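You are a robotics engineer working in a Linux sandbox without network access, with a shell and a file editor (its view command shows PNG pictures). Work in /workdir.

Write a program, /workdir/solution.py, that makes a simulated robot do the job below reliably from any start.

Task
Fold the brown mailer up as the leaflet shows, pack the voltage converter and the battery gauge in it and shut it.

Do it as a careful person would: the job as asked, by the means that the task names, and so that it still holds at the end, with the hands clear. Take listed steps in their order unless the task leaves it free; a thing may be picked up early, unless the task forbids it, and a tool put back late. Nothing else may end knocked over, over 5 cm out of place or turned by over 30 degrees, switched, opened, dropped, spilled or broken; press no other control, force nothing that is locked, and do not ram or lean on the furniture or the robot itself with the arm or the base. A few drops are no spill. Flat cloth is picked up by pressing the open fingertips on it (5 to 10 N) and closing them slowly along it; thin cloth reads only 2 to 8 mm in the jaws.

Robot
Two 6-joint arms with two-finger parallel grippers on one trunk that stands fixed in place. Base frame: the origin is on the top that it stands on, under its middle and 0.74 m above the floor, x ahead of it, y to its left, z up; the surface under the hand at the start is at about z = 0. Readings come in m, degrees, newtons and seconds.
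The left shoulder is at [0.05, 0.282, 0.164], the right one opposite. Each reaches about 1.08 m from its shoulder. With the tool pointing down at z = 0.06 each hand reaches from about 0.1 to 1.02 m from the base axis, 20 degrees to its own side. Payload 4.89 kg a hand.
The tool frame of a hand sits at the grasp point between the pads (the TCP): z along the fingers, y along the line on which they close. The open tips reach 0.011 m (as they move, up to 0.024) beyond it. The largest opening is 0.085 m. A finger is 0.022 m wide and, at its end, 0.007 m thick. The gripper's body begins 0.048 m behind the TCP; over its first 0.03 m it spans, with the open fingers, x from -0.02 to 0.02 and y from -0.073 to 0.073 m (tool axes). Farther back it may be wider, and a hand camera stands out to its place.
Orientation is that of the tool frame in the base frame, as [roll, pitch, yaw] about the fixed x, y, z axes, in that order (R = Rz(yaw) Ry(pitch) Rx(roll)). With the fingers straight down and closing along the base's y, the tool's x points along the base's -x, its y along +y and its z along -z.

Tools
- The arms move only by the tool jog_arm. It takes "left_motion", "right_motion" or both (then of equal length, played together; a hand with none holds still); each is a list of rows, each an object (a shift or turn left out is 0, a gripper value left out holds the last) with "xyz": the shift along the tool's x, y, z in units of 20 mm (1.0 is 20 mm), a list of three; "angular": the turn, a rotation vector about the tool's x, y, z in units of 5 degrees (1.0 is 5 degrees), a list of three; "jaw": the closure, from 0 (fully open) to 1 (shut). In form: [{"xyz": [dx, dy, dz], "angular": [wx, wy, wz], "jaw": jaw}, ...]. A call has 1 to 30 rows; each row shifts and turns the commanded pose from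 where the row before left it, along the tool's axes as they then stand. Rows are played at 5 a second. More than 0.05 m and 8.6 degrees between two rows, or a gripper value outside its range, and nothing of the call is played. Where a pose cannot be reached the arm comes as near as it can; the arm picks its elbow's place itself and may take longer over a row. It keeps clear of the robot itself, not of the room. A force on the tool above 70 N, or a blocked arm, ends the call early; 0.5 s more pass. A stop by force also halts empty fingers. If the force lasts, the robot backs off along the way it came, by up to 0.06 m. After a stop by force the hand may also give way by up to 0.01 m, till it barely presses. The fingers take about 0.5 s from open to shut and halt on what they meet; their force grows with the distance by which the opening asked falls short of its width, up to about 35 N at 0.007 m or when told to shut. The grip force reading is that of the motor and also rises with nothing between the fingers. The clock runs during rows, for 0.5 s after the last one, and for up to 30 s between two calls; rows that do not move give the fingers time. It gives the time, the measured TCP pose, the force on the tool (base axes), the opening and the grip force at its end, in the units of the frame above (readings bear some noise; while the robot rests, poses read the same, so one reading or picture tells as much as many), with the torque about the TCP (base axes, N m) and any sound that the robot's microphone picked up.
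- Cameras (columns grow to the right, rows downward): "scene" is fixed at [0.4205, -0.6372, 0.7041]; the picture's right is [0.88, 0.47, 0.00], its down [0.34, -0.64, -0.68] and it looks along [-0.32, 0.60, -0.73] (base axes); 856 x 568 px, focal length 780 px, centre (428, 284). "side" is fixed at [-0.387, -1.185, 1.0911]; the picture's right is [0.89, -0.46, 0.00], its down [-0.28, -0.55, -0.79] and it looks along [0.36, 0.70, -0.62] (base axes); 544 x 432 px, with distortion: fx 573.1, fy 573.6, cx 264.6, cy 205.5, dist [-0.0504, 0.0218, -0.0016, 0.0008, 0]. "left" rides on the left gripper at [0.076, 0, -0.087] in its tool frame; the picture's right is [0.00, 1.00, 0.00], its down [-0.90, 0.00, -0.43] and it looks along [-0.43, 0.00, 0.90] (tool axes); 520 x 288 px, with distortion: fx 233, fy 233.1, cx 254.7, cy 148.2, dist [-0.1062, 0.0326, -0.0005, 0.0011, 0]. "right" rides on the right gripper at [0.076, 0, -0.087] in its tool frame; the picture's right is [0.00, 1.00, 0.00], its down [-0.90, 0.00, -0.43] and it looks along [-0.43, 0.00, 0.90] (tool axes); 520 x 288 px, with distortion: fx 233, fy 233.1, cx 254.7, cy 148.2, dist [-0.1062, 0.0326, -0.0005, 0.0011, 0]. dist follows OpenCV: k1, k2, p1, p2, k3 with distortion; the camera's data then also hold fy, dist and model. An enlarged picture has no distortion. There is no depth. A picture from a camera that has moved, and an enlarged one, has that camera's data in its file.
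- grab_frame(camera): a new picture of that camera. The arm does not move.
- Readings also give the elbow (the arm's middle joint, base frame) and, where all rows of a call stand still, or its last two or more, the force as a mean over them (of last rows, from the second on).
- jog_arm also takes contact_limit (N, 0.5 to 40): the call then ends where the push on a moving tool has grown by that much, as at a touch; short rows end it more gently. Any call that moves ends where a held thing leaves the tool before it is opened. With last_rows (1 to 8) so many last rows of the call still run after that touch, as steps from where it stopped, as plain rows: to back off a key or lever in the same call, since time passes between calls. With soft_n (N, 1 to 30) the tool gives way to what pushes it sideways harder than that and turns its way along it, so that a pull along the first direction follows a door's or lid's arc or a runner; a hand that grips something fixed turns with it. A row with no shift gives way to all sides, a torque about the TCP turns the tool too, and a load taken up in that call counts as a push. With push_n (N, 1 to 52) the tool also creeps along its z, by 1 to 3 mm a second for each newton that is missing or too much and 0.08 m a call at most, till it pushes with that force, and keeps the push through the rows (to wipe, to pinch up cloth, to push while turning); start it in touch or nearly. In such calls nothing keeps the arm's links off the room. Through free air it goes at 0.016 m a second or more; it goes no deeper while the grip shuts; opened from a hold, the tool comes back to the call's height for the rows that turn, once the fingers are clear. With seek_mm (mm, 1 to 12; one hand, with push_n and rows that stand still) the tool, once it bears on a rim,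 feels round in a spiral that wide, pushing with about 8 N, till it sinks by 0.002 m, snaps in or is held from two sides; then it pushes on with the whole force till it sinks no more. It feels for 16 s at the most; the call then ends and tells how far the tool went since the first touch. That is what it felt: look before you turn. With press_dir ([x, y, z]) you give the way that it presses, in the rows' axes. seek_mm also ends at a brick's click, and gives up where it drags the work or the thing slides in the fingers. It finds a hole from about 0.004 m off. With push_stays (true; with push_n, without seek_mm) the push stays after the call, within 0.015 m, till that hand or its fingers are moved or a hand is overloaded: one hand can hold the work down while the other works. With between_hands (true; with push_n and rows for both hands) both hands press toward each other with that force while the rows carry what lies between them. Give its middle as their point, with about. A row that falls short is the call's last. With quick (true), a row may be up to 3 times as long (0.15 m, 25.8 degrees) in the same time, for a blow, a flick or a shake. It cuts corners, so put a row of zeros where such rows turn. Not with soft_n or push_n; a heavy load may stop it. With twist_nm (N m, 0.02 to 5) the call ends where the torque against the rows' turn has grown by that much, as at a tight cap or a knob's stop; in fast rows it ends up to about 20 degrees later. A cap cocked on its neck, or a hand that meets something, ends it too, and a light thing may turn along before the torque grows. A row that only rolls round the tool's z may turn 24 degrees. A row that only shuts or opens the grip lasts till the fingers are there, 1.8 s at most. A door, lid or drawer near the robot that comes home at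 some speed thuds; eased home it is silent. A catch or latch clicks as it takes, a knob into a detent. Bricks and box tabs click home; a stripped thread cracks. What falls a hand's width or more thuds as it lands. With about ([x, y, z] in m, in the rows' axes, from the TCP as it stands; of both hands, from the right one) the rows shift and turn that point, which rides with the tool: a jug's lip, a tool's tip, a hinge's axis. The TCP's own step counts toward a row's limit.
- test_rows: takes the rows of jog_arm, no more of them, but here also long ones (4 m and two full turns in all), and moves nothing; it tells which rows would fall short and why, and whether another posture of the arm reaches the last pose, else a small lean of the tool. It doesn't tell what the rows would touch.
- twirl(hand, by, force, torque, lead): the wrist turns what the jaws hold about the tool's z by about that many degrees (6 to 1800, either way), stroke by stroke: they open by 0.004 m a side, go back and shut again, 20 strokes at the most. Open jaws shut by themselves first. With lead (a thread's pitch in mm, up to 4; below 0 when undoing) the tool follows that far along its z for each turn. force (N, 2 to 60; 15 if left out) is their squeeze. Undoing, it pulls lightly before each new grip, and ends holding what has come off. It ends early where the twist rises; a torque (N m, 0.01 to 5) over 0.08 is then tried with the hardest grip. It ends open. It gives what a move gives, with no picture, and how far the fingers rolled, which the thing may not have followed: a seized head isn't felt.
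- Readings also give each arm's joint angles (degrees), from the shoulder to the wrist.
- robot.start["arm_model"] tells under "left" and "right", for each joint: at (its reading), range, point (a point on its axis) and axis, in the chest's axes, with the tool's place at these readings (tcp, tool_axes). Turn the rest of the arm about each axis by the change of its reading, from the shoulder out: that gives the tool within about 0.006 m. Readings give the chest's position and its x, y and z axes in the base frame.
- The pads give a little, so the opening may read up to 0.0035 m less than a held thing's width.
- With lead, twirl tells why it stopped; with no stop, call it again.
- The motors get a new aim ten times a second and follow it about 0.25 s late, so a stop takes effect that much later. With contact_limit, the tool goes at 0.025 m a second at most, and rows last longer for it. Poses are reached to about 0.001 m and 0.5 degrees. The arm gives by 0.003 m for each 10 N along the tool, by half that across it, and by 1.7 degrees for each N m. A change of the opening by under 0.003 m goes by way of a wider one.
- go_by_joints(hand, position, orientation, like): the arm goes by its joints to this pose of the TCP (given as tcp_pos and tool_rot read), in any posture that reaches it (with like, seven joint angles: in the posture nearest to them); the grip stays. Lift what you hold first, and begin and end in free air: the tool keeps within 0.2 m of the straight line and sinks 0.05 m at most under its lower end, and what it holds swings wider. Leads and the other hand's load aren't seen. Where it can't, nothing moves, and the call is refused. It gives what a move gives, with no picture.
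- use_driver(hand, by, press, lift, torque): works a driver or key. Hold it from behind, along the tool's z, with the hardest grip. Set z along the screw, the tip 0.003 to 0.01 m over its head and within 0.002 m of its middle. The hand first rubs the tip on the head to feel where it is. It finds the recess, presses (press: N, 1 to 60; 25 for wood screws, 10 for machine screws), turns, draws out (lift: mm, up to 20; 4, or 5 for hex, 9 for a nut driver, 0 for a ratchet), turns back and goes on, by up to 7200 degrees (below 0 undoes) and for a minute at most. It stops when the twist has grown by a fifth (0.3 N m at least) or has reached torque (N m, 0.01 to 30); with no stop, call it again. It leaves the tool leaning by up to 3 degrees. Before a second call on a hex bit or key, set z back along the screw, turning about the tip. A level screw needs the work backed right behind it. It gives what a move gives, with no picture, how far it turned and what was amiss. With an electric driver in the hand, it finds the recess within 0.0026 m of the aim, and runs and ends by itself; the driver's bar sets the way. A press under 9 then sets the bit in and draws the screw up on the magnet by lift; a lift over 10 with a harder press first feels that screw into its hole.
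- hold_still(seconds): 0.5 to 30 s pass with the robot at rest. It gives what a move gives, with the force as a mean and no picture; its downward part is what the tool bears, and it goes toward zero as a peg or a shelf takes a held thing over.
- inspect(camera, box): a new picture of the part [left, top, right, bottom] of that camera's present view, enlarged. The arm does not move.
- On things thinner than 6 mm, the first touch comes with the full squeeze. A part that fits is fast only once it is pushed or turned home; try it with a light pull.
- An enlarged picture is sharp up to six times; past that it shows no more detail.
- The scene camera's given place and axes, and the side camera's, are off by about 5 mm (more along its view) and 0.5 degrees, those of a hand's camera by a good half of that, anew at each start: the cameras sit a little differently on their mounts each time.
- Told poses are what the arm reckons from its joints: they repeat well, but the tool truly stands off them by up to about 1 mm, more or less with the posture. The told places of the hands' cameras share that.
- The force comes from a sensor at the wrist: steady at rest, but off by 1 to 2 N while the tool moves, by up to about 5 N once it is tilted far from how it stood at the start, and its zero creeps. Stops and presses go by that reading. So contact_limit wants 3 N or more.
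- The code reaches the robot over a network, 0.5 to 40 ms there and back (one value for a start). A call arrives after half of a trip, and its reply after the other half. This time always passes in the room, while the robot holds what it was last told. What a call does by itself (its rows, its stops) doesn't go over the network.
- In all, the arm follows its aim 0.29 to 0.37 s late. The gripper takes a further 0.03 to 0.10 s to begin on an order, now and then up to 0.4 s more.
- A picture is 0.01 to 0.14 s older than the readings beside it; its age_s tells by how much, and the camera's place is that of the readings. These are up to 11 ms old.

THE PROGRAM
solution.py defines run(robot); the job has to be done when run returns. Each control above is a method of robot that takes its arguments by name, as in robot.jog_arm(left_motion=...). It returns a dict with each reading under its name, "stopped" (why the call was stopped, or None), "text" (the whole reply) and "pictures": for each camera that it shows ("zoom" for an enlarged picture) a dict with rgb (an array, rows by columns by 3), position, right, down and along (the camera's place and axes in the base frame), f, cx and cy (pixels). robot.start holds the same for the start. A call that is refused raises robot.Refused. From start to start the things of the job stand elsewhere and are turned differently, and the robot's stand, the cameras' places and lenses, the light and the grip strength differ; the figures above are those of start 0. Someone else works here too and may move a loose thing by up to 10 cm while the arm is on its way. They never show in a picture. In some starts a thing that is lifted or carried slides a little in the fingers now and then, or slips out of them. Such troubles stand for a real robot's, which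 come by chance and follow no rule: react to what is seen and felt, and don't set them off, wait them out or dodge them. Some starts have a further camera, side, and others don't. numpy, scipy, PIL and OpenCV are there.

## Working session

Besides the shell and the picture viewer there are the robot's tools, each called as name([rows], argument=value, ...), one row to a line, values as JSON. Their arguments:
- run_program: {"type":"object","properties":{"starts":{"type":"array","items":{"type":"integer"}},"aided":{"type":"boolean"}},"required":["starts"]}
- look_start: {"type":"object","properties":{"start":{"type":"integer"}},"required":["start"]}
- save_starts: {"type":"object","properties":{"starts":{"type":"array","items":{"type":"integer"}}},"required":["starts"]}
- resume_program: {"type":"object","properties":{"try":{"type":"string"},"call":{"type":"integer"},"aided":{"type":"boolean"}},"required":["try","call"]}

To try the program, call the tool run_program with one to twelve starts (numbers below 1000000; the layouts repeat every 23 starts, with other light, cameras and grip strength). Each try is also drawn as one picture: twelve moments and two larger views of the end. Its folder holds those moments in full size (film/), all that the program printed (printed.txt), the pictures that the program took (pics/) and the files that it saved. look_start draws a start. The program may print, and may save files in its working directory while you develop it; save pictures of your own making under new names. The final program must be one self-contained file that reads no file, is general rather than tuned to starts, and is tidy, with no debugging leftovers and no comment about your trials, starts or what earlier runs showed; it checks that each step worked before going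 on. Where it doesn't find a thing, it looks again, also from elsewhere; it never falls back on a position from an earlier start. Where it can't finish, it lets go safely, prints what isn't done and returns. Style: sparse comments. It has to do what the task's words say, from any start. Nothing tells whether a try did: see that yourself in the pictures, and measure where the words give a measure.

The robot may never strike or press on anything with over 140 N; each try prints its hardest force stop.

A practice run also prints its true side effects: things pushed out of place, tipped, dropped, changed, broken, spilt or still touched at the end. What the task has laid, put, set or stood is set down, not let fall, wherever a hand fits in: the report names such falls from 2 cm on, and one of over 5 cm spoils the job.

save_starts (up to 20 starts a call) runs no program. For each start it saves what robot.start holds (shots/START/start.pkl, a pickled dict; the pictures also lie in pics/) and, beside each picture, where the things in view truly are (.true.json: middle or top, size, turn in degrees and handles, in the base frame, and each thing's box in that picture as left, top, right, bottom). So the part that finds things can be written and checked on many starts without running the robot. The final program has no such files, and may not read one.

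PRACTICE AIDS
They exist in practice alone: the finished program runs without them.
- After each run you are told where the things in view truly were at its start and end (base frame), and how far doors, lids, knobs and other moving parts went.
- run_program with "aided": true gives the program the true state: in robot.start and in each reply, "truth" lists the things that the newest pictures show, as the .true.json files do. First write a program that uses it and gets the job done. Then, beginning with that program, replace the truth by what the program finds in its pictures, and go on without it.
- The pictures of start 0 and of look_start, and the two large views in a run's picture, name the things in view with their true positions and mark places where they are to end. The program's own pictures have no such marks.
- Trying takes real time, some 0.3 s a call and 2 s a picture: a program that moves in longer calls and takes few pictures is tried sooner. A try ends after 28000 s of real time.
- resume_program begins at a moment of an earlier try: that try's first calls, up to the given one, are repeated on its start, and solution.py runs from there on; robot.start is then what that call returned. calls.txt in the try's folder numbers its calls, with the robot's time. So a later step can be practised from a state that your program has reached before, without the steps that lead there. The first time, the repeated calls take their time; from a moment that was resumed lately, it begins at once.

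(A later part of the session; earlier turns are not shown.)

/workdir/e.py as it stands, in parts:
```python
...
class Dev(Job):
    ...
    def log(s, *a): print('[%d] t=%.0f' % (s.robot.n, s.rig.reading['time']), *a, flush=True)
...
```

```bash
cd /workdir && cat > lg.sh <<'E'
#!/bin/bash
# lg.sh run [from] [width]: the lines of a log that tell of something unusual
awk -v a=${2:-0} '{ if (match($0,/^ *\[[0-9]+\]/)) { n=$0; sub(/^ *\[/,"",n); n=n+0 } if (n>=a) print }' runs/$1/log.txt | grep -v "confirm agree\|^  File\|^    \|Traceback\|heard: click\|run_path\|  slide " | grep -v "seen err [-0-9. ]*  moved [-0-9 ]* agree 0.[23]. | true [^|]*| est *$" | sed -E 's/ t=[0-9]+//; s/  +/ /g; s/ cpu [0-9]+//' | grep -v "^\[[0-9]*\] [a-z]*ing[a-z ]*$" | cut -c1-${3:-150}
E
chmod +x lg.sh; cat a.txt | tail -n +2 | cut -c1-330; ./lg.sh 049_start0; echo; ./lg.sh 049_start3 | head -24
```

```text
16 (14,8,-101) | clpl [l15 (30,-32)] | fowa ->l(28,5,-101) L015 | crwa ->l(18,1,-136) L-18 | fowa ->l(12,4,-61) ->r(19,5,-26) R+11 | roen ->l(25,-7,-46) NOLOOK ->r(32,-14,-51) ->l(37,-16,-36) L-15 R+15 | papa R09 [r9 (39,-17)] L06 [l6 (35,-14)] | bewi L+20 L-12 | befl ->r(39,-25,-81) L-12 | shli L-8 cpu 98 t 953
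[24] survey err 0.8 -0.6 -0.0 agree 0.24 leaf [0.414 0.004 2. ] [-0.05 0.626] things [[0.208, -0.288], [0.11, -0.102]]
[26] thing ([3.4, 1.2], 0, 61, 30) close ([3.0, 1.7], 1, 63, 32)
[39] plan left 0 room 7 [28, 0, 10]
[90] plan left -1 room 16 [0, 48]
[132] seen err 1.2 -0.5 0.3 moved 2 -0 0 agree 0.25 | true | est back=15
[132] plan right 1 room 12 [9, 24]
[174] plan right -1 room 17 [4, 0, 0, 0, 6]
[191] seen err -0.2 -2.2 -0.4 moved -1 -1 0 agree 0.20 | true back=81 be+=-30 | est back=89
 [209] stop: row 14 (right hand): the force on the tool changed by as much as
[223] seen err 0.5 -1.6 -0.0 moved 0 -1 -0 agree 0.31 | true be+=-29 t-=83 i-=96 | est t-=90 i-=90
[238] seen err 0.8 -2.4 -0.3 moved 0 -2 -0 agree 0.28 | true be+=-29 t-=83 i-=97 | est t-=90 i-=90
[238] plan left 1 room 12 [0, 3, 0, 0, 0]
[256] seen err 1.0 -2.1 -0.3 moved 1 -0 -0 agree 0.38 | true be+=91 t-=82 i-=97 | est front=94 fe+=94 t-=90 i-=90
 [273] stop: row 14 (left hand): the force on the tool changed by as much as 
[286] seen err 0.5 -2.2 -0.3 moved 1 -2 -0 agree 0.37 | true front=89 t+=79 i+=100 t-=82 i-=97 | est front=94 t+=90 i+=90 t-=90 i-=90
[286] plan right 0 room 7 [5]
[288] thing ([0.9, -4.6], -1, 72, 45) close ([-0.3, 0.2], 0, 71, 45)
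[298] plan left 0 room 6 [1]
 [299] stop: row 28 (left hand): the force on the tool passed its limit at 79
 [299] ['stops so far: 1, the hardest at 79 N']
packing: the left hand was stopped on its way: stopped in row 28 (left hand): the force on the tool passed its limit at 79 N (the readings are from af
 [300] ['stops so far: 1, the hardest at 79 N']
 [301] ['stops so far: 1, the hardest at 79 N']
 [302] ['stops so far: 1, the hardest at 79 N']
 [303] ['stops so far: 1, the hardest at 79 N']
 [305] ['stops so far: 1, the hardest at 79 N']
 [306] ['stops so far: 1, the hardest at 79 N']
 [307] ['stops so far: 1, the hardest at 79 N']
 [309] ['stops so far: 1, the hardest at 79 N']
[309] seen err -2.0 -1.7 -0.6 moved 18 -97 20 agree 0.31 | true front=89 back=91 t+=79 i+=100 t-=82 i-=97 w-=7 | est t+=90 i+=90 t-=90 i-=90 w-=0
 [310] ['stops so far: 1, the hardest at 79 N']
 [312] ['stops so far: 1, the hardest at 79 N']
 [313] ['stops so far: 1, the hardest at 79 N']
 [314] ['stops so far: 1, the hardest at 79 N']
 [315] ['stops so far: 1, the hardest at 79 N']
 [316] ['stops so far: 1, the hardest at 79 N']
 [317] ['stops so far: 1, the hardest at 79 N']
 [319] ['stops so far: 1, the hardest at 79 N']
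 [320] ['stops so far: 1, the hardest at 79 N']
 [322] ['stops so far: 1, the hardest at 79 N']
[322] seen err 0.2 -2.5 0.5 moved -3 -1 0 agree 0.36 | true t+=79 i+=100 t-=82 i-=97 w-=1 | est front=96 t+=90 i+=90 t-=90 i-=90 w-=7
[322] plan left 0 room 6 [1]
 [323] ['stops so far: 1, the hardest at 79 N']
 [324] ['stops so far: 1, the hardest at 79 N']
 [325] ['stops so far: 1, the hardest at 79 N']
[326] thing ([56.0, 12.0], -29, 61, 30) close ([12.0, 3.0], 16, 65, 33)
packing: the thing does not lie as it did
 [327] ['stops so far: 1, the hardest at 79 N']
 [328] ['stops so far: 1, the hardest at 79 N']
 [329] ['stops so far: 1, the hardest at 79 N']
 [330] ['stops so far: 1, the hardest at 79 N']
 [332] ['stops so far: 1, the hardest at 79 N']
 [333] ['stops so far: 1, the hardest at 79 N']
 [334] ['stops so far: 1, the hardest at 79 N']
 [336] ['stops so far: 1, the hardest at 79 N']
[336] seen err -0.2 -2.4 0.3 moved 0 -3 0 agree 0.37 | true front=91 t+=79 i+=100 t-=82 i-=97 w-=1 | est front=96 t+=90 i+=90 t-=90 i-=90 w-=7
 [337] ['stops so far: 1, the hardest at 79 N']
 [339] ['stops so far: 1, the hardest at 79 N']
 [341] ['stops so far: 1, the hardest at 79 N']
 [343] ['stops so far: 1, the hardest at 79 N']
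 [344] ['stops so far: 1, the hardest at 79 N']
 [345] ['stops so far: 1, the hardest at 79 N']
 [346] ['stops so far: 1, the hardest at 79 N']
 [348] ['stops so far: 1, the hardest at 79 N']
 [350] ['stops so far: 1, the hardest at 79 N']
 [352] ['stops so far: 1, the hardest at 79 N']
 [353] ['stops so far: 1, the hardest at 79 N']
 [354] ['stops so far: 1, the hardest at 79 N']
 [356] ['stops so far: 1, the hardest at 79 N']
 [357] ['stops so far: 1, the hardest at 79 N']
 [358] ['stops so far: 1, the hardest at 79 N']
 [360] ['stops so far: 1, the hardest at 79 N']
packing: the converter or the gauge is not in sight
 [361] ['stops so far: 1, the hardest at 79 N']
 [362] ['stops so far: 1, the hardest at 79 N']
 [364] ['stops so far: 1, the hardest at 79 N']
 [365] ['stops so far: 1, the hardest at 79 N']
 [366] ['stops so far: 1, the hardest at 79 N']
 [368] ['stops so far: 1, the hardest at 79 N']
 [369] ['stops so far: 1, the hardest at 79 N']
[369] seen err 0.1 -2.5 0.4 moved -0 -2 0 agree 0.37 | true front=91 t+=79 i+=100 t-=82 i-=97 w-=1 | est front=96 t+=90 i+=90 t-=90 i-=90 w-=7
 [370] ['stops so far: 1, the hardest at 79 N']
 [371] ['stops so far: 1, the hardest at 79 N']
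 [373] ['stops so far: 1, the hardest at 79 N']
 [375] ['stops so far: 1, the hardest at 79 N']
 [377] ['stops so far: 1, the hardest at 79 N']
 [378] ['stops so far: 1, the hardest at 79 N']
 [379] ['stops so far: 1, the hardest at 79 N']
 [381] ['stops so far: 1, the hardest at 79 N']
 [383] ['stops so far: 1, the hardest at 79 N']
 [385] ['stops so far: 1, the hardest at 79 N']
 [386] ['stops so far: 1, the hardest at 79 N']
 [387] ['stops so far: 1, the hardest at 79 N']
 [389] ['stops so far: 1, the hardest at 79 N']
 [390] ['stops so far: 1, the hardest at 79 N']
 [391] ['stops so far: 1, the hardest at 79 N']
 [392] ['stops so far: 1, the hardest at 79 N']
 [394] ['stops so far: 1, the hardest at 79 N']
 [395] ['stops so far: 1, the hardest at 79 N']
packing: the converter or the gauge is not in sight
 [396] ['stops so far: 1, the hardest at 79 N']
 [398] ['stops so far: 1, the hardest at 79 N']
 [399] ['stops so far: 1, the hardest at 79 N']
 [401] ['stops so far: 1, the hardest at 79 N']
[401] seen err -0.1 -2.4 0.3 moved 0 -3 0 agree 0.36 | true front=91 t+=79 i+=100 t-=82 i-=97 w-=1 | est front=96 t+=90 i+=90 t-=90 i-=90 w-=7
 [402] ['stops so far: 1, the hardest at 79 N']
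 [404] ['stops so far: 1, the hardest at 79 N']
 [406] ['stops so far: 1, the hardest at 79 N']
 [408] ['stops so far: 1, the hardest at 79 N']
 [409] ['stops so far: 1, the hardest at 79 N']
 [410] ['stops so far: 1, the hardest at 79 N']
 [412] ['stops so far: 1, the hardest at 79 N']
 [414] ['stops so far: 1, the hardest at 79 N']
 [416] ['stops so far: 1, the hardest at 79 N']
 [417] ['stops so far: 1, the hardest at 79 N']
 [418] ['stops so far: 1, the hardest at 79 N']
 [420] ['stops so far: 1, the hardest at 79 N']
 [421] ['stops so far: 1, the hardest at 79 N']
 [422] ['stops so far: 1, the hardest at 79 N']
 [424] ['stops so far: 1, the hardest at 79 N']
packing: the converter or the gauge is not in sight
 [425] ['stops so far: 1, the hardest at 79 N']
 [426] ['stops so far: 1, the hardest at 79 N']
 [428] ['stops so far: 1, the hardest at 79 N']
 [429] ['stops so far: 1, the hardest at 79 N']
 [430] ['stops so far: 1, the hardest at 79 N']
 [432] ['stops so far: 1, the hardest at 79 N']
[432] seen err 0.2 -2.8 0.4 moved -0 -2 0 agree 0.37 | true front=91 t+=79 i+=100 t-=82 i-=97 w-=1 | est front=96 t+=90 i+=90 t-=90 i-=90 w-=7
[432] FAIL packing did not work front=91 back=91 o+=90 t+=79 i+=100 fe+=90 be+=90 o-=90 t-=82 i-=97 fe-=90 be-=90

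[26] survey err 0.3 -1.5 -0.0 agree 0.29 leaf [ -0.102 -0.028 182. ] [-0.35 0.35] things [[0.272, 0.182], [0.223, 0.337]]
[28] thing ([2.5, -0.2], 2, 68, 41) close None
clearing the work place: the thing is not where it was
[60] stock [[0.271, 0.181], [0.224, 0.338]] [] true [[0.269, 0.182, 0.011], [0.224, 0.34, 0.009]]
[62] thing ([2.4, -0.5], 2, 68, 42) close None
[80] plan right 0 room 20 [20, 0, 2]
[130] plan left 1 room 20 [2, 63]
[178] seen err 1.6 0.2 0.1 moved 2 0 -0 agree 0.33 | true front=80 | est back=12
[178] plan left 1 room 20 [8, 20]
[207] seen err 1.1 -1.2 -0.3 moved 2 4 1 agree 0.32 | true front=77 be+=-24 be-=-24 | est be+=-33 be-=-33
[222] plan right 1 room 18 [4, 0, 0, 0, 6]
[239] seen err 1.0 -0.8 -0.2 moved 1 -1 -0 agree 0.40 | true back=80 | est fe+=94
rolling the ends: the wall's tab did not click home
[296] seen err 0.6 0.1 -0.3 moved 1 -1 -0 agree 0.31 | true front=80 o+=52 t+=36 i+=72 be+=87 | est o+=90 t+=90 i+=90
[311] plan left -1 room 7 [4, 0, 0, 0, 2]
[329] seen err -0.2 1.1 0.0 moved 1 1 0 agree 0.41 | true be+=87 | est 
 [359] stop: row 5 (left hand): the held thing left the tool; the commanded p
rolling the ends: the wall's tab did not click home
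[382] seen err 0.8 1.6 0.2 moved -1 1 0 agree 0.32 | true front=80 back=82 be+=87 o-=52 t-=38 i-=71 | est o-=90 t-=90 i-=90
rolling the ends: the hands find no room to work
rolling the ends: the hands find no room to work
rolling the ends: the hands find no room to work
rolling the ends: the hands find no room to work
[414] FAIL rolling the ends did not work front=80 back=82 o+=51 t+=35 i+=71 fe+=88 be+=87 o-=52 t-=38 i-=71 fe-=88 be-=87
```

```bash
cd /workdir; ls; cat lg.sh; cat tt.sh; cat src/dev.py; cat e.py; wc -l src/*.py
```

```text
a.txt
b.txt
benches.pkl
crop.py
dbg.py
dbg2.py
dev.py
draw.py
dry.py
e.py
e0.py
ed.py
fake.py
lay.py
lay2.py
layouts.pkl
lg.sh
mk.sh
mkbench.py
mont.py
mos.py
old
pics
runs
shots
solution.py
src
start0
t.py
t2.py
tr.py
tt.sh
tv.py
tw.py
v.png
v2.png
x.py
#!/bin/bash
# lg.sh run [from] [width]: the lines of a log that tell of something unusual
awk -v a=${2:-0} '{ if (match($0,/^ *\[[0-9]+\]/)) { n=$0; sub(/^ *\[/,"",n); n=n+0 } if (n>=a) print }' runs/$1/log.txt | grep -v "confirm agree\|^  File\|^    \|Traceback\|heard: click\|run_path\|  slide " | grep -v "seen err [-0-9. ]*  moved [-0-9 ]* agree 0.[23]. | true [^|]*| est *$" | sed -E 's/ t=[0-9]+//; s/  +/ /g; s/ cpu [0-9]+//' | grep -v "^\[[0-9]*\] [a-z]*ing[a-z ]*$" | cut -c1-${3:-150}
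#!/bin/bash
# tt.sh run from to [width]
awk -v a=$2 -v b=$3 '$1>=a && $1<=b' runs/$1/trace.txt | sed -E 's/ be[+-]=-[23][0-9]//g; s/contact_l/cl/; s/seconds=//; s/, /,/g; s/ 0.002 / /; s/\| box/|/' | cut -c1-${4:-230}


# ======== dev only
import time, pickle
QUIET = True
np.set_printoptions(precision=4, suppress=True, linewidth=160)
def tname(n):
    w = n[13:].split()
    s = {'left': -1, 'right': 1}.get(w[0])
    rest = ' '.join(w[1:] if s else w)
    key = {'front wall': 'front', 'back wall': 'back', 'lid': 'lid', 'tuck flap': 'flap', 'outer wall': 'outer', 'wall top': 'top', 'inner wall': 'inner', 'lid wing': 'wing'}.get(rest, rest)
    return (key, s) if s else key
def short(k): return k if isinstance(k, str) else ''.join(w[0] for w in k[0].split()) + '+-'[k[1] < 0]
class Spy:
    """robot proxy that keeps the newest truth"""
    def __init__(s, robot):
        s._r = robot; s.start = robot.start; s.Refused = robot.Refused; s.truth = robot.start.get('truth', []); s.folds = {}; s.n = 0; s.box = None
        s._take(robot.start)
    def _take(s, r):
        if r.get('truth'):
            s.truth = r['truth']
            for t in s.truth:
                if t['name'] == 'brown mailer': s.box = t
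                elif 'now' in t and t['name'].startswith('brown mailer'): s.folds[tname(t['name'])] = t['now']
    def __getattr__(s, name):
        def f(**kw):
            r = getattr(s._r, name)(**kw); s.n += 1; s._take(r)
            if r.get('stopped') and not (kw.get('contact_limit', 99) < 10 and 'changed by' in r['stopped']): print('   [%d] stop: %s' % (s.n, r['stopped'][11:75]))
            if name != 'grab_frame' and s.box:
                m = s.mailer()
                with open('trace.txt', 'a') as o:
                    print(s.n, '%.0f' % r['time'], name[0], ' '.join('%s=%s' % (k[:9], v if not isinstance(v, list) else len(v)) for k, v in kw.items() if k != 'press_dir').replace('left_moti', 'L').replace('right_mot', 'R'), 'STOP' * bool(r.get('stopped')),
                          *['| %s %s o%.1f F%s' % (h[0], (m.local(vec(*r[h + '_tcp_pos'])) * 1000).round(1).tolist(), r[h + '_opening'] * 1000, (vec(*r[h + '_force']) @ m.R).round(1).tolist()) for h in SIDE if r[h + '_tcp_pos'][2] < .33],
                          '| box', *s.box['centre'], s.box['yaw'], s.box['tilt'], ' '.join('%s=%.0f' % (short(k), v) for k, v in s.folds.items() if abs(v) > 1.5), file=o)
            if name == 'jog_arm':
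                extra = [l for l in r['text'].split('\n') if not l.startswith(('time', 'left_', 'right_', 'chest', 'left joints', 'right joints', 'stopped'))]
                extra = [l for l in extra if not l.startswith('stopped') and 'the commanded pose' not in l]
                if extra: print('   [%d]' % s.n, str(extra)[:200])
            return r
        return f
    def mailer(s):
        t = s.box['tilt'] if 3 < s.folds.get('back', 0) < 65 and s.box['tilt'] > 2 else 0
        return Mailer(*(vec(*s.box['centre']) - turn(Z, s.box['yaw'])[:, 1] * HINGE_V * (1 - cos(t)))[:2], s.box['yaw'], {**s.folds, 'floor': -t})
    def thing(s, name): return next((t for t in s.truth if t['name'] == name), None)
def tell(rig, tag, *cams):
    s = rig.robot
    for c in cams: s.grab_frame(camera=c)
    m = s.mailer()
    print('[%d] t=%.0f %s' % (s.n, rig.reading['time'], tag), s.box['centre'], s.box['yaw'], 'tilt', s.box['tilt'], ' '.join('%s=%.0f' % (short(k), v) for k, v in s.folds.items() if abs(v) > 1.5 and not (isinstance(k, tuple) and k[0] != 'wing' and abs(v - 90) < 7 and QUIET)),
          '|', *['%s F%s' % (h[0], (rig.force(h) @ m.R).round(1)) for h in SIDE])
    return m


def why(hand, path, hard, bodies=NOTHING):
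    up, lo, slack = arm_balls(hand, path); own = hand_balls(path)
    apart = np.linalg.norm(own[:, PADS:, None, :3] - up[:, None, :, :3], axis=3) - own[:, PADS:, None, 3] - up[:, None, :, 3]
    x, y, z, r = np.hstack([own[:, PADS:], lo, up]).T
    t = {'reach': slack, 'self': apart.min(), 'table': (z - r).min() + .01, 'behind': (x - r).min() + ELBOW_ROOM[0], 'beside': ELBOW_ROOM[1] - (abs(y) + r).max()}
    for n, p in (('hand', own), ('lower', lo), ('upper', up)):
        for k, b in (('post', POST), ('room', hard), ('other', bodies)): t[n + '-' + k] = gap(p, b)
    n = min(t, key=t.get); return '%s %.0f' % (n, t[n] * 1000)
def explain(works, room, place=None):
    for w in works:
        for h in w.hands:
            pl = place or w.mailer; out = []
            for st in w.steps:
                who = h if st.leading else OTHER[h]; hard = np.vstack([room, placed(st.tall, w.mailer, pl)])
                P = [[carried(p, w.mailer, pl) for p in sampled(path)] for path in st.paths]
                k = int(np.argmax([min(r, clearance(who, p, hard)) for r, p in zip(st.rooms, P)]))
                out.append('%s#%d card %.0f %s' % (who[0], k, st.rooms[k] * 1000, why(who, P[k], hard)))
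            print('  end', w.end, 'space %.0f' % (1000 * gap(placed(w.space, w.mailer, pl), np.vstack([room, POST]))), ' ; '.join(out))
import sys, traceback
HELP = True
_run = run
def fs(folds, ref=None, tol=0):
    return ' '.join('%s=%.0f' % (short(k), v) for k, v in folds.items() if (abs(v - ref[k]) > tol if ref else abs(v) > 1.5))
class Dev(Job):
    n = 0
    def log(s, *a): print('[%d] t=%.0f' % (s.robot.n, s.rig.reading['time']), *a, flush=True)
    def truth(s): return s.robot.mailer() if s.robot.box else None
    def err(s, m):
        t = s.truth()
        return (*(t.local(m.centre)[:2] * 1000), wrap(m.yaw - t.yaw)) if t else (0, 0, 0)
    def dump(s, tag, views, prior, **more):
        t = s.truth(); s.n += 1
        pickle.dump(dict(tag=tag, views=[(v.name, {**v.picture, 'rgb': cv2.imencode('.png', v.rgb)[1]}, v.aims) for v in views], mounts={k: v.copy() for k, v in s.mounts.items()},
                         prior=prior and (*prior.centre[:2], prior.yaw, prior.folds), truth=t and (*t.centre[:2], t.yaw, t.folds), wood=s.bench and s.bench.wood, **more), open('d%02d_%s.pkl' % (s.n, tag), 'wb'))
    def snap(s, hand):
        v = Job.snap(s, hand); v.aims = dict(s.rig.aim); s.recent = (getattr(s, 'recent', []) + [v])[-8:]; return v
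    def survey(s):
        Job.survey(s); b = s.bench
        s.dump('survey', s.recent, s.mailer, bench=dict(wood=b.wood, depth=b.depth, leaflet=b.leaflet), tray=(b.tray.centre, b.tray.yaw, b.tray.length, b.tray.width), things=[(t.centre, t.yaw, t.length, t.width) for t in s.things])
        s.log('survey err %.1f %.1f %.1f' % s.err(s.mailer), 'agree %.2f' % agreement(s.recent, s.mailer), 'leaf', np.round(b.leaflet, 3), b.depth, 'things', [t.centre[:2].round(3).tolist() for t in s.things])
    def locate(s, scans=(), views=None):
        prior = s.mailer; views = views or s.look_round(prior.at(0, 0.02, 0.03), -prior.v)
        s.dump('locate', views, prior, scans=scans)
        try: Job.locate(s, scans, views)
        except Trouble as e:
            s.log('LOCATE FAILED')
            if not (HELP and s.truth()): raise
        t = s.truth(); m = s.mailer
        if not t: return s.log('  seen', m.centre[:2], '%.0f' % m.yaw, 'agree %.2f' % agreement(views, m), fs(m.folds, prior.folds, 2))
        e = s.err(m); bad = max(map(abs, e)) > 3
        s.log('  seen err %.1f %.1f %.1f' % e, 'BAD' * bool(bad), 'moved %.0f %.0f %.0f' % s.err(prior), 'agree %.2f' % agreement(views, m), '| true', fs(t.folds, prior.folds, 3), '| est', fs(m.folds, t.folds, 4))
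        if HELP:
            if bad: s.mailer = m = m.moved(*t.centre[:2], m.yaw - e[2])
            s.mailer = m.folded({k: v for k, v in t.folds.items() if abs(v - m.folds[k]) > 6 and (isinstance(k, str) or k[0] not in WALL or k[1] in s.open_ends)})
    def confirm(s, hand):
        views = [s.snap(hand)]; s.dump('confirm', views, s.mailer); found = refine(views, s.mailer, windows=(8, 5, 3)); e = s.err(s.mailer)
        s.log('  confirm agree %.2f' % agreement(views, found), 'shift %.1f' % (1000 * np.linalg.norm(found.centre - s.mailer.centre)), 'true %.1f %.1f %.1f' % e)
        if max(map(abs, e)) > 5: raise Trouble('moved (truth)')
    def slide(s, place, hand, path):
        s.log('  slide', hand, place.centre[:2], place.yaw); Job.slide(s, place, hand, path)
    def arrange(s, f):
        t = time.process_time(); w, h, p = Job.arrange(s, f)
        s.log('  plan', h, w.end, 'room %.0f' % (1000 * w.choose(h, s.mailer, s.room(), s.bench, -1, .02)[0]), [[q is k for q in st.paths].index(True) for st, k in zip(w.steps, p)], 'cpu %.0f' % (time.process_time() - t)); return w, h, p
    def note_thing(s, thing, seen):
        s.dump('thing', s.recent[-1:], s.mailer, thing=(thing.centre, thing.yaw, thing.length, thing.width), true=[t for t in s.robot.truth if t['name'] in ('voltage converter', 'battery gauge')])
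        T = [t for t in s.robot.truth if t['name'] in ('voltage converter', 'battery gauge')]
        f = lambda b: b and T and min(((np.linalg.norm(b.centre[:2] - t['centre'][:2]).round(4), ((b.centre[:2] - t['centre'][:2]) * 1000).round(1).tolist(), round(wrap(b.yaw - t['yaw'], 180)), round(b.length * 1000), round(b.width * 1000)) for t in T))[1:]
        s.log('  thing', f(thing), 'close', f(seen))
    def take_stock(s):
        n = s.robot.n; Job.take_stock(s)
        if s.robot.n > n:
            s.dump('stock', s.recent, s.mailer, depth=s.bench.depth, leaflet=s.bench.leaflet); s.log('  stock', [t.centre[:2].round(3).tolist() for t in s.things], s.packed, 'true', [t['centre'] for t in s.robot.truth if t['name'] in ('voltage converter', 'battery gauge')])
    def do(s, name, step, done, scans):
        def logged():
            s.log(name); step()
        Job.do(s, name, logged, done, scans)
def run(robot):
    out = sys.stdout; sys.stdout = open('log.txt', 'w')
    robot = Spy(robot); job = Dev(robot)
    try:
        job.survey()
        for step in job.steps(): job.do(*step)
        msg = 'DONE'
    except Exception as e:
        traceback.print_exc(file=sys.stdout, limit=-4); msg = 'FAIL %s' % e
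    t = job.truth(); job.log(msg, t and fs(t.folds)); sys.stdout = out; print(msg)
  277 src/10_geometry.py
  136 src/20_rig.py
  239 src/30_vision.py
  123 src/35_room.py
  208 src/40_strokes.py
  245 src/45_plan.py
  499 src/50_job.py
   71 src/dev.py
 1798 total
```

```bash
cd /workdir; cat src/50_job.py
```

```text
# ---- the job

MIDDLE = vec(0.2, 0, 0)
SEEN = 0.06  # the agreement of the pictures with a mailer that is where it is thought to be


def scan(name, *limits):
    return [{name: angle} for angle in np.arange(*limits)]


class Hands:
    """Looking, and the small moves that all steps share."""

    def __init__(self, robot):
        self.robot, self.rig = robot, Rig(robot)
        self.mounts = {hand: np.zeros(6) for hand in SIDE}
        self.mailer, self.bench, self.fixed, self.things = None, None, NOTHING, []
        self.load, self.shunned = None, []

    def room(self, without=None):
        return np.vstack([self.fixed] + [thing.balls(0.009, 0.011) for thing in self.things if thing is not without])

    def obstacles(self):
        return np.vstack([self.room(), self.mailer.balls() if self.mailer else NOTHING])

    def travel(self, hand, pose):
        self.rig.travel(hand, pose, self.obstacles(), self.load)

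    def park(self, hand):
        if np.linalg.norm(self.rig.aim[hand][0] - REST[hand][0]) > 0.01:
            self.travel(hand, REST[hand])

    def snap(self, hand):
        picture = self.robot.grab_frame(camera=hand)['pictures'][hand]
        return View(hand, picture, np.vstack([POST, ARM_FEET, *map(self.rig.bodies, SIDE)]), self.mounts)

    def look(self, hand, target, side, distance=0.36, tilts=(22, 8, 35)):
        """A picture of a point, from as near to the given side as the hand can get; None if it cannot."""
        hard, bodies = self.obstacles(), self.rig.bodies(OTHER[hand])
        for roll, tilt in itertools.product((0, 30, -30, 60, -60, 90, -90, 135, -135, 180), tilts):
            pose = viewpoint(target, distance, turn(Z, roll) @ unit(side), tilt)
            if clearance(hand, [pose], hard, bodies) > 0.02 and self.rig.route(hand, pose, hard, tries=0):
                self.travel(hand, pose)
                return self.snap(hand)
        return None

    def look_round(self, target, side, **options):
        views = []
        for hand, s in SIDE.items():
            views.append(self.look(hand, target, side + 0.8 * s * Y, **options))
            self.park(hand)
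        return [view for view in views if view]

    def overview(self):
        views = []
        for hand, s in SIDE.items():
            for x, y, tilt in (0.2, 0.2, 0), (0.24, 0, 0), (0, 0.12, -28):
                pose = viewpoint(vec(x, y * s, 0), 0.47, -X, tilt)
                if self.rig.route(hand, pose, self.obstacles(), tries=0):
                    self.travel(hand, pose)
                    views.append(self.snap(hand))
            self.park(hand)
        return views

    def survey(self):
        paths = {}
        for hand, pose in self.rig.aim.items():
            up = shifted(pose, max(0, 0.34 - pose[0][2]) * Z)
            paths[hand] = through([pose] + around_shoulder(hand, [up] + between(up, REST[hand], 0.03), 0))
        if not self.rig.play(paths):
            raise Trouble('the hands were stopped on their way from the start')
        views = self.overview()
        blank = search_mailer(views, Mailer(*MIDDLE[:2], 0), (0.22, 0.32), np.arange(-180, 180, 2.5))
        views += self.look_round(blank.at(0, 0.04, 0), X)
        self.mailer = refine(views, blank, calibrate=list(SIDE), windows=(5, 4, 3, 2, 2))
        if agreement(views, self.mailer) < SEEN:
            raise Trouble('the flat mailer is not in sight')
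        self.bench = Bench(views)
        self.fixed = np.vstack([self.bench.leaflet_balls(), self.bench.tray.balls(0.006, 0.006, hollow=True) if self.bench.tray else NOTHING])
        self.things = self.bench.find_things(views, self.mailer)[:2]

    def locate(self, scans=(), views=None):
        """Finds the mailer anew, and the angles of the creases named in scans."""
        for side in (-self.mailer.v, self.mailer.u, -self.mailer.u):
            views = views or self.look_round(self.mailer.at(0, 0.02, 0.03), side)
            found = fit_mailer(views, self.mailer, scans)
            if agreement(views, found) < SEEN:
                found = fit_mailer(views, search_mailer(views, found, (0.13, 0.13), np.arange(-45, 46, 2.5)), scans)
            if agreement(views, found) >= SEEN:
                self.mailer = found
                return
            views = None
        raise Trouble('the mailer is not in sight')

    def approach(self, hand, pose):
        """Goes to a pose over the mailer and makes sure that it still lies there."""
        self.travel(hand, pose)
        self.confirm(hand)

    def confirm(self, hand):
        views = [self.snap(hand)]
        found = refine(views, self.mailer, windows=(8, 5, 3))
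        if agreement(views, found) < SEEN / 2 or np.linalg.norm(found.centre - self.mailer.centre) > 0.005:
            raise Trouble('the mailer does not lie where it was')

    def hold_down(self, hand, path, force):
        self.rig.move(hand, path[1])
        if not self.rig.touch(hand, -0.016 * Z):
            raise Trouble('nothing under the hand that should hold the mailer down')
        self.rig.press(hand, force)

    def pinch(self, hand, path):
        self.rig.move(hand, path[1], step=0.006, contact_limit=12)
        self.rig.grip(hand, 1)
        if not 0.001 < self.rig.opening(hand) < 0.006:
            raise Trouble('the fingers did not close on the card')

    def draw_back(self, hand, distance=0.055):
        """Lets go of what the hand pinches or presses on."""
        rig = self.rig
        if rig.aim[hand][2] > 0.9 and rig.opening(hand) > 0.001:
            rig.grip(hand, jaw_for(0.03))
        rig.move(hand, shifted(rig.aim[hand], -distance * rig.aim[hand][1][:, 2]), step=0.02)
        rig.resync(hand)

    def clear_off(self):
        """Takes both hands away from the mailer."""
        for hand in SIDE:
            if gap(hand_balls([self.rig.aim[hand]]), self.obstacles()) < 0.008:
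                self.draw_back(hand)
        for hand in sorted(SIDE, key=lambda h: not self.rig.route(h, REST[h], self.obstacles(), tries=0)):
            self.park(hand)

    def arrange(self, make_works):
        """Slides the mailer to where one of the works can be done: (work, leading hand, paths)."""
        for need in (GOOD - 0.003, FAIR, FAIR, FAIR, 0):
            works, room = list(make_works(self.mailer)), self.room()
            best = not any(alike(self.mailer, place) for place in self.shunned) and best_work(works, self.mailer, room, self.bench, 0, 0.02)
            if best and best[0] >= min(need, best[1].most - 0.002):
                break
            move = find_place(works, self.mailer, room, self.bench, best[0] + 0.002 if best else FAIR, self.shunned)
            if not move:
                break
            self.slide(*move)
            best = None
        if not best:
            raise Trouble('the hands find no room to work')
        return best[1:]

    def slide(self, place, hand, path):
        self.approach(hand, path[0])
        if self.mailer.folds['front'] > 45:
            self.pinch(hand, path)
            self.mailer = place
            self.rig.move(hand, *path[2:], step=0.015, swing=4, carrying=True)
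        else:
            self.hold_down(hand, path, 15)
            self.mailer = place
            level = [shifted(pose, self.rig.aim[hand][0] - path[2][0]) for pose in path[3:]]
            self.rig.move(hand, *level, step=0.008, swing=3, push_n=15, press_dir=(path[2][1].T @ -Z).tolist())
            self.rig.resync(hand)
        self.draw_back(hand)
        self.locate()


class Job(Hands):
    def __init__(self, robot):
        super().__init__(robot)
        self.open_ends, self.packed, self.counted = [1, -1], [], False

    def angle(self, name):
        return self.mailer.folds[name]

    def expect(self, folds):
        self.mailer = self.mailer.folded(folds)

    def settled_force(self, hand, path):
        self.rig.play({hand: path + path[-1:] * 2})
        return self.rig.force(hand)

    def pry(self, hand, pose):
        """Raises the flat front wall by rubbing a fingertip up its edge, pressed toward the crease."""
        rig, out, R = self.rig, -self.mailer.v, pose[1]
        hinge = self.mailer.at(self.mailer.local(pose[0])[0], -HINGE_V, CARD / 2)
        self.travel(hand, pose)
        ground = rig.aim[hand][0][2] - reach_of(1) if rig.touch(hand, -0.012 * Z, step=0.0015) else 0
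        zero = self.settled_force(hand, [(vec(*pose[0][:2], ground + 0.0008 + reach_of(1)), R, 1)])
        if not rig.touch(hand, -0.016 * out, step=0.001):
            raise Trouble("the finger did not meet the front wall's edge")
        tip = rig.aim[hand][0] + R @ tip_corner(R, 1, -out) - hinge
        radius, low = tip @ out, np.degrees(np.arctan2(tip[2], tip @ out))
        force, done = self.settled_force(hand, [rig.aim[hand]]) - zero, 0
        for angle in (0, 0, 8, 16, 26, 38, 50):
            radius -= np.clip((12.5 - force @ (cos(done) * out + sin(done) * Z)) / 3500, -0.002, 0.003)
            arc = [tip_at(hinge + radius * (cos(a) * out + sin(a) * Z), R, -out) for a in np.linspace(done, angle, 4) + low]
            force, done = self.settled_force(hand, arc) - zero, angle
            if angle and np.linalg.norm(force) < 3:
                raise Trouble("the finger lost the front wall's edge")
        rig.move(hand, shifted(rig.aim[hand], 0.028 * out), step=0.005)
        self.expect({'front': 17})

    def fold_front(self):
        _, hand, (press, pry, stroke) = self.arrange(front_works)
        self.approach(OTHER[hand], press[0])
        self.hold_down(OTHER[hand], press, 32)
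        if self.angle('front') < 14:
            self.pry(hand, pry[0])
        self.travel(hand, stroke[0])
        self.rig.move(hand, *stroke, step=0.01)
        self.expect({'front': 77})
        self.rig.wait(10)
        self.rig.move(hand, *stroke[:9:-1], shifted(stroke[9], -0.02 * self.mailer.v))

    def crease_back(self):
        """With the back wall held down, lifts the floor by the front wall, so that the lid then stands off the table."""
        _, hand, (swing, press) = self.arrange(crease_works)
        self.approach(hand, swing[0])
        self.pinch(hand, swing)
        self.travel(OTHER[hand], press[0])
        self.hold_down(OTHER[hand], press, 25)
        self.rig.move(hand, *swing[2:], step=0.01, swing=4)
        self.rig.wait(2)
        self.rig.move(hand, *swing[:5:-1], step=0.01, swing=4)
        self.expect(tipped(21))

    def fold_back(self):
        _, hand, (stroke, press) = self.arrange(back_works)
        self.approach(OTHER[hand], press[0])
        self.hold_down(OTHER[hand], press, 35)
        self.expect({'floor': 0})
        self.travel(hand, stroke[0])
        self.rig.move(hand, *stroke[:7], step=0.012)
        self.rig.move(hand, *stroke[7:37], step=0.02)
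        self.expect({'back': 94, 'front': 69, ('back ear', 1): -33, ('back ear', -1): -33})
        self.rig.move(hand, *stroke[37:46], step=0.004)
        self.rig.wait(20)
        self.rig.move(hand, *stroke[46:])

    def sweep(self, hand, panel, path, rest):
        self.travel(hand, path[0])
        self.rig.move(hand, *path[:-9], step=0.01)
        self.expect({panel: rest})
        self.rig.wait(4)
        self.rig.move(hand, *path[-9:])

    def hold_front(self, hand, path):
        self.approach(hand, path[0])
        self.pinch(hand, path)
        self.rig.move(hand, path[3])
        self.expect({'front': 89, 'back': min(91, self.angle('back'))})

    def close_end(self):
        """Folds both ears in, rolls the end panel over them and presses its tab home."""
        work, hand, (hold, roll, *ears, seat) = self.arrange(lambda mailer: end_works(mailer, self.open_ends))
        rig, helper, end = self.rig, OTHER[hand], work.end
        self.hold_front(helper, hold)
        ears = dict(zip([('back ear', end), ('front ear', end)], ears))
        for ear, path in ears.items():
            if self.angle(ear) < 75:
                self.sweep(hand, ear, path, 88)
        view = self.look(hand, self.mailer.at(end * EAR_U, 0, 0.04), -self.mailer.v, distance=0.3)
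        if view:
            self.locate([scan(ear, -40, 110, 5) for ear in ears], [view])
        if min(map(self.angle, ears)) < 68:
            raise Trouble('an ear is not folded in')
        self.travel(hand, roll[0])
        rig.move(helper, hold[4], swing=3)
        rig.move(hand, roll[1], step=0.015)
        rig.move(helper, hold[3], swing=2)
        rig.move(hand, *roll[1:], step=0.008)
        self.expect({(name, end): 90 for name in (*WALL, 'front ear', 'back ear')})
        locked = any(self.lock_tab(hand, roll[-4:]) for _ in range(3))
        self.draw_back(hand, 0.06)
        if not locked:
            raise Trouble("the wall's tab did not click home")
        self.open_ends.remove(end)
        self.travel(hand, seat[0])
        rig.move(hand, seat[1])
        rig.touch(hand, -0.014 * Z, force=12, step=0.001)
        self.draw_back(hand, 0.03)

    def lock_tab(self, hand, closing):
        """Strokes down the rolled wall with a light squeeze, which draws the inner wall's tab into its slot."""
        rig, clicks = self.rig, self.rig.clicks
        if rig.aim[hand][0][2] < closing[-1][0][2] - 0.002:
            rig.grip(hand, closing[0][2])
            rig.move(hand, *closing, step=0.008)
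        rig.grip(hand, jaw_for(0.0055), 3)
        for _ in range(8):
            if rig.clicks == clicks and rig.force(hand)[2] < 42:
                rig.play({hand: [shifted(rig.aim[hand], -0.003 * Z)] * 2})
        rig.move(hand, shifted(rig.aim[hand], (rig.measured(hand)[0][2] - rig.aim[hand][0][2]) * Z), step=0.003)
        return rig.clicks > clicks

    def bend_wing(self):
        ends = [end for end in (1, -1) if self.angle(('wing', end)) < 87]
        work, hand, (hold, path) = self.arrange(lambda mailer: wing_works(mailer, ends))
        self.hold_front(OTHER[hand], hold)
        self.sweep(hand, ('wing', work.end), path, 93)

    def bend_flap(self):
        _, hand, (hold, path) = self.arrange(flap_works)
        self.hold_front(OTHER[hand], hold)
        self.travel(hand, path[0])
        self.pinch(hand, path)
        self.rig.move(hand, *path[2:])
        self.expect({'flap': 39})
        self.rig.wait(3)
        self.rig.move(hand, *path[-2:-10:-1])
        self.draw_back(hand)

    def shut_lid(self):
        _, hand, (stroke, press) = self.arrange(shut_works)
        self.approach(OTHER[hand], press[0])
        self.hold_down(OTHER[hand], press, 30)
        self.travel(hand, stroke[0])
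        for first in range(0, len(stroke), 4):
            if not self.rig.go(hand, *stroke[first:first + 4], step=0.005, contact_limit=25):
                self.rig.move(hand, *stroke[first::-1])
                raise Trouble('the lid jams')
        self.expect({'lid': 89, 'flap': 90})
        self.rig.touch(hand, -0.012 * Z, force=12)
        self.rig.wait(2)
        self.draw_back(hand)

    def transfers(self, thing, spots, height, hands=tuple(SIDE), enough=0.001):
        """The ways to take a block to one of the spots: (room, hand, grip, spot)."""
        hard = np.vstack([self.room(thing), self.mailer.balls()])
        hard = hard[hard[:, 2] > 0.004] - GIVE
        for hand, grip in itertools.product(hands, thing_grips(thing)):
            room = clearance(hand, grip, hard, PARKED[OTHER[hand]], enough=enough)
            for spot in spots if room >= enough else ():
                free = min(room, clearance(hand, set_down(grip[1], thing, spot, height), hard, PARKED[OTHER[hand]], enough=enough))
                if free >= enough:
                    yield min(free, 0.015), hand, grip, spot

    def carry_thing(self, thing, spots, height):
        """Takes a block to the best of the spots and returns that spot."""
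        rig = self.rig
        way = max(self.transfers(thing, spots, height), key=lambda way: way[0], default=None)
        if way is None:
            raise Trouble('no hand can take the thing there')
        _, hand, grip, spot = way
        self.travel(hand, grip[0])
        self.check_thing(hand, thing)
        held = self.grasp(hand, grip[1])
        balls = thing.balls(0.009, 0.01)
        self.load = np.column_stack([(balls[:, :3] - held[0]) @ held[1], balls[:, 3]])
        self.things.remove(thing)
        over, down = [(*pose[:2], 1.0) for pose in set_down(held, thing, spot, height)]
        try:
            rig.move(hand, (*grip[0][:2], 1.0), step=0.02, carrying=True)
            self.travel(hand, over)
            if rig.go(hand, shifted(down, 0.012 * Z), step=0.005, contact_limit=6, carrying=True):
                rig.touch(hand, -0.02 * Z, force=4, step=0.0015)
            if rig.opening(hand) < 0.012:
                raise Trouble('the thing slipped from the fingers')
            if rig.aim[hand][0][2] > down[0][2] + 0.028:
                raise Trouble('the thing met something on its way down')
        except Trouble:
            if rig.opening(hand) > 0.012:
                rig.move(hand, shifted(rig.aim[hand], 0.03 * Z), carrying=True)
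                self.travel(hand, (*grip[0][:2], 1.0))
                rig.touch(hand, held[0] - grip[0][0] - 0.008 * Z, force=4, step=0.003)
            raise
        finally:
            rig.grip(hand, jaw_for(rig.opening(hand) + 0.009))
            self.load = None
            rig.move(hand, shifted(rig.aim[hand], max(0, over[0][2] - rig.aim[hand][0][2]) * Z), step=0.02)
        return spot

    def check_thing(self, hand, thing):
        """Makes sure from close by that a block still lies where it did; just after a search, only its shift counts."""
        near = self.bench.find_things([self.snap(hand)], self.mailer, thing.centre, (0.06, 0.06), 0.001)
        seen = min(near, key=lambda block: np.linalg.norm(block.centre - thing.centre), default=None)
        self.note_thing(thing, seen)
        counted, self.counted = self.counted, False
        if seen is None and not counted:
            self.things.remove(thing)
            raise Trouble('the thing is not where it was')
        if seen and (np.linalg.norm(seen.centre - thing.centre) > 0.007 or abs(wrap(seen.yaw - thing.yaw, 180)) > 12) and not counted:
            self.things.remove(thing)
            raise Trouble('the thing does not lie as it did')

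    def grasp(self, hand, pose):
        rig = self.rig
        rig.move(hand, shifted(pose, 0.022 * Z))
        if rig.touch(hand, -0.022 * Z, force=5):
            if rig.aim[hand][0][2] > pose[0][2] + 0.008:
                self.things.clear()
                raise Trouble('a finger came down on the thing')
            rig.move(hand, shifted(rig.aim[hand], 0.002 * Z))
        held = rig.aim[hand]
        rig.grip(hand, 1)
        if not 0.025 < rig.opening(hand) < 0.045:
            self.things.clear()
            rig.grip(hand, pose[2])
            raise Trouble('the fingers did not close on the thing')
        return held

    def note_thing(self, thing, seen):
        pass

    def take_stock(self):
        """Searches for the two things if one is not accounted for; packed holds how far along the mailer those in it lie."""
        if len(self.things) + len(self.packed) == 2:
            return
        views = self.overview() + self.look_round(self.mailer.at(0, 0, 0.01), -self.mailer.v, tilts=(8, 0, 22))
        self.things, self.packed, self.counted = [], [], True
        for thing in self.bench.find_things(views, self.mailer)[:2]:
            u, v, _ = self.mailer.local(thing.centre)
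            if not self.open_ends and abs(u) < HINGE_U and abs(v) < HINGE_V:
                self.packed.append(u)
            else:
                self.things.append(thing)
        if len(self.things) + len(self.packed) < 2:
            raise Trouble('the converter or the gauge is not in sight')

    def in_the_way(self):
        card, tray = self.mailer.balls(), self.bench.tray
        return [thing for thing in self.things if not (tray and tray.covers(thing.centre))
                and (np.linalg.norm(thing.centre - MIDDLE) < 0.215 or gap(thing.balls(0.009, 0.009), card) < 0.025)]

    def clear_place(self):
        self.take_stock()
        if self.in_the_way():
            self.put_aside(self.in_the_way()[0])

    def put_aside(self, thing):
        others = np.vstack([self.room(thing), self.mailer.balls(), POST, ARM_FEET])
        grid = itertools.product(np.arange(0.1, 0.36, 0.02), np.sign(thing.centre[1]) * np.arange(0.2, 0.37, 0.02), range(0, 360, 45))
        spots = [Block((x, y), yaw, thing.length, thing.width) for x, y, yaw in grid if self.bench.holds(vec(x, y), 0.05)]
        spots = [spot for spot in spots if np.linalg.norm(spot.centre - MIDDLE) > 0.23 and gap(spot.balls(0.009, 0.009, 0.02), others) > 0.02]
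        spots.sort(key=lambda spot: np.linalg.norm(spot.centre - vec(0.27, np.sign(spot.centre[1]) * 0.3, 0)))
        self.things.append(self.carry_thing(thing, spots[:40], 0.04))

    def pack(self):
        self.take_stock()
        if not self.things:
            return
        thing, ends = self.things[0], [-np.copysign(1, u) for u in self.packed] or [1, -1]

        def works(mailer):
            hard = self.room(thing) - GIVE
            for hand in SIDE:
                grips = [grip[1] for grip in thing_grips(thing) if clearance(hand, grip, hard, PARKED[OTHER[hand]]) > GOOD]
                paths = [set_down(grip, thing, slot, 0.08) for grip in grips for slot in slots(mailer, thing, ends)]
                if paths:
                    yield Work(mailer, 0, [Step(True, paths, mailer.balls(without=['floor']))], hands=[hand])

        if max((work.most for work in works(self.mailer)), default=0) < FAIR:
            return self.put_aside(thing)
        self.arrange(works)
        slot = self.carry_thing(thing, slots(self.mailer, thing, ends), 0.08)
        self.packed.append(self.mailer.local(slot.centre)[0])

    def steps(self):
        """In order: what is to be done, how, whether it is done, and the creases to read afterwards."""
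        wings = ('wing', 1), ('wing', -1)
        backs = [tipped(angle) for angle in np.arange(0, 40, 1.5)] + [{'back': angle, 'floor': 0} for angle in np.arange(26, 106, 2)]
        yield 'clearing the work place', self.clear_place, lambda: len(self.things) == 2 and not self.in_the_way(), None
        yield 'folding the front wall', self.fold_front, lambda: self.angle('front') > 62, [scan('front', 0, 100, 4)]
        yield 'creasing the back wall', self.crease_back, lambda: self.angle('back') > 12, [backs]
        yield 'folding the back wall', self.fold_back, lambda: self.angle('back') > 84, [backs, scan('front', 55, 92, 3)]
        yield 'rolling the ends', self.close_end, lambda: not self.open_ends, []
        yield 'packing', self.pack, lambda: len(self.packed) == 2, None
        yield 'bending the wings', self.bend_wing, lambda: min(map(self.angle, wings)) > 87, [scan(wing, 0, 110, 4) for wing in wings]
        yield 'bending the tuck flap', self.bend_flap, lambda: self.angle('flap') > 25, [scan('flap', 0, 70, 4)]
        yield 'shutting the lid', self.shut_lid, lambda: self.angle('lid') > 85, [scan('lid', 0, 94, 2)]

    def do(self, name, step, done, scans):
        self.shunned = []
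        for _ in range(6):
            if done():
                return
            try:
                step()
            except Trouble as trouble:
                print(f'{name}: {trouble}')
                self.shunned += [self.mailer] * isinstance(trouble, Cramped)
                scans = scans or []
            self.clear_off()
            if scans is not None:
                self.locate(scans)
        if not done():
            raise Trouble(f'{name} did not work')


def run(robot):
    job = Job(robot)
    try:
        job.survey()
        for step in job.steps():
            job.do(*step)
        print('The mailer is folded, packed and shut.')
    except Trouble as trouble:
        print(f'Not done: {trouble}')
```

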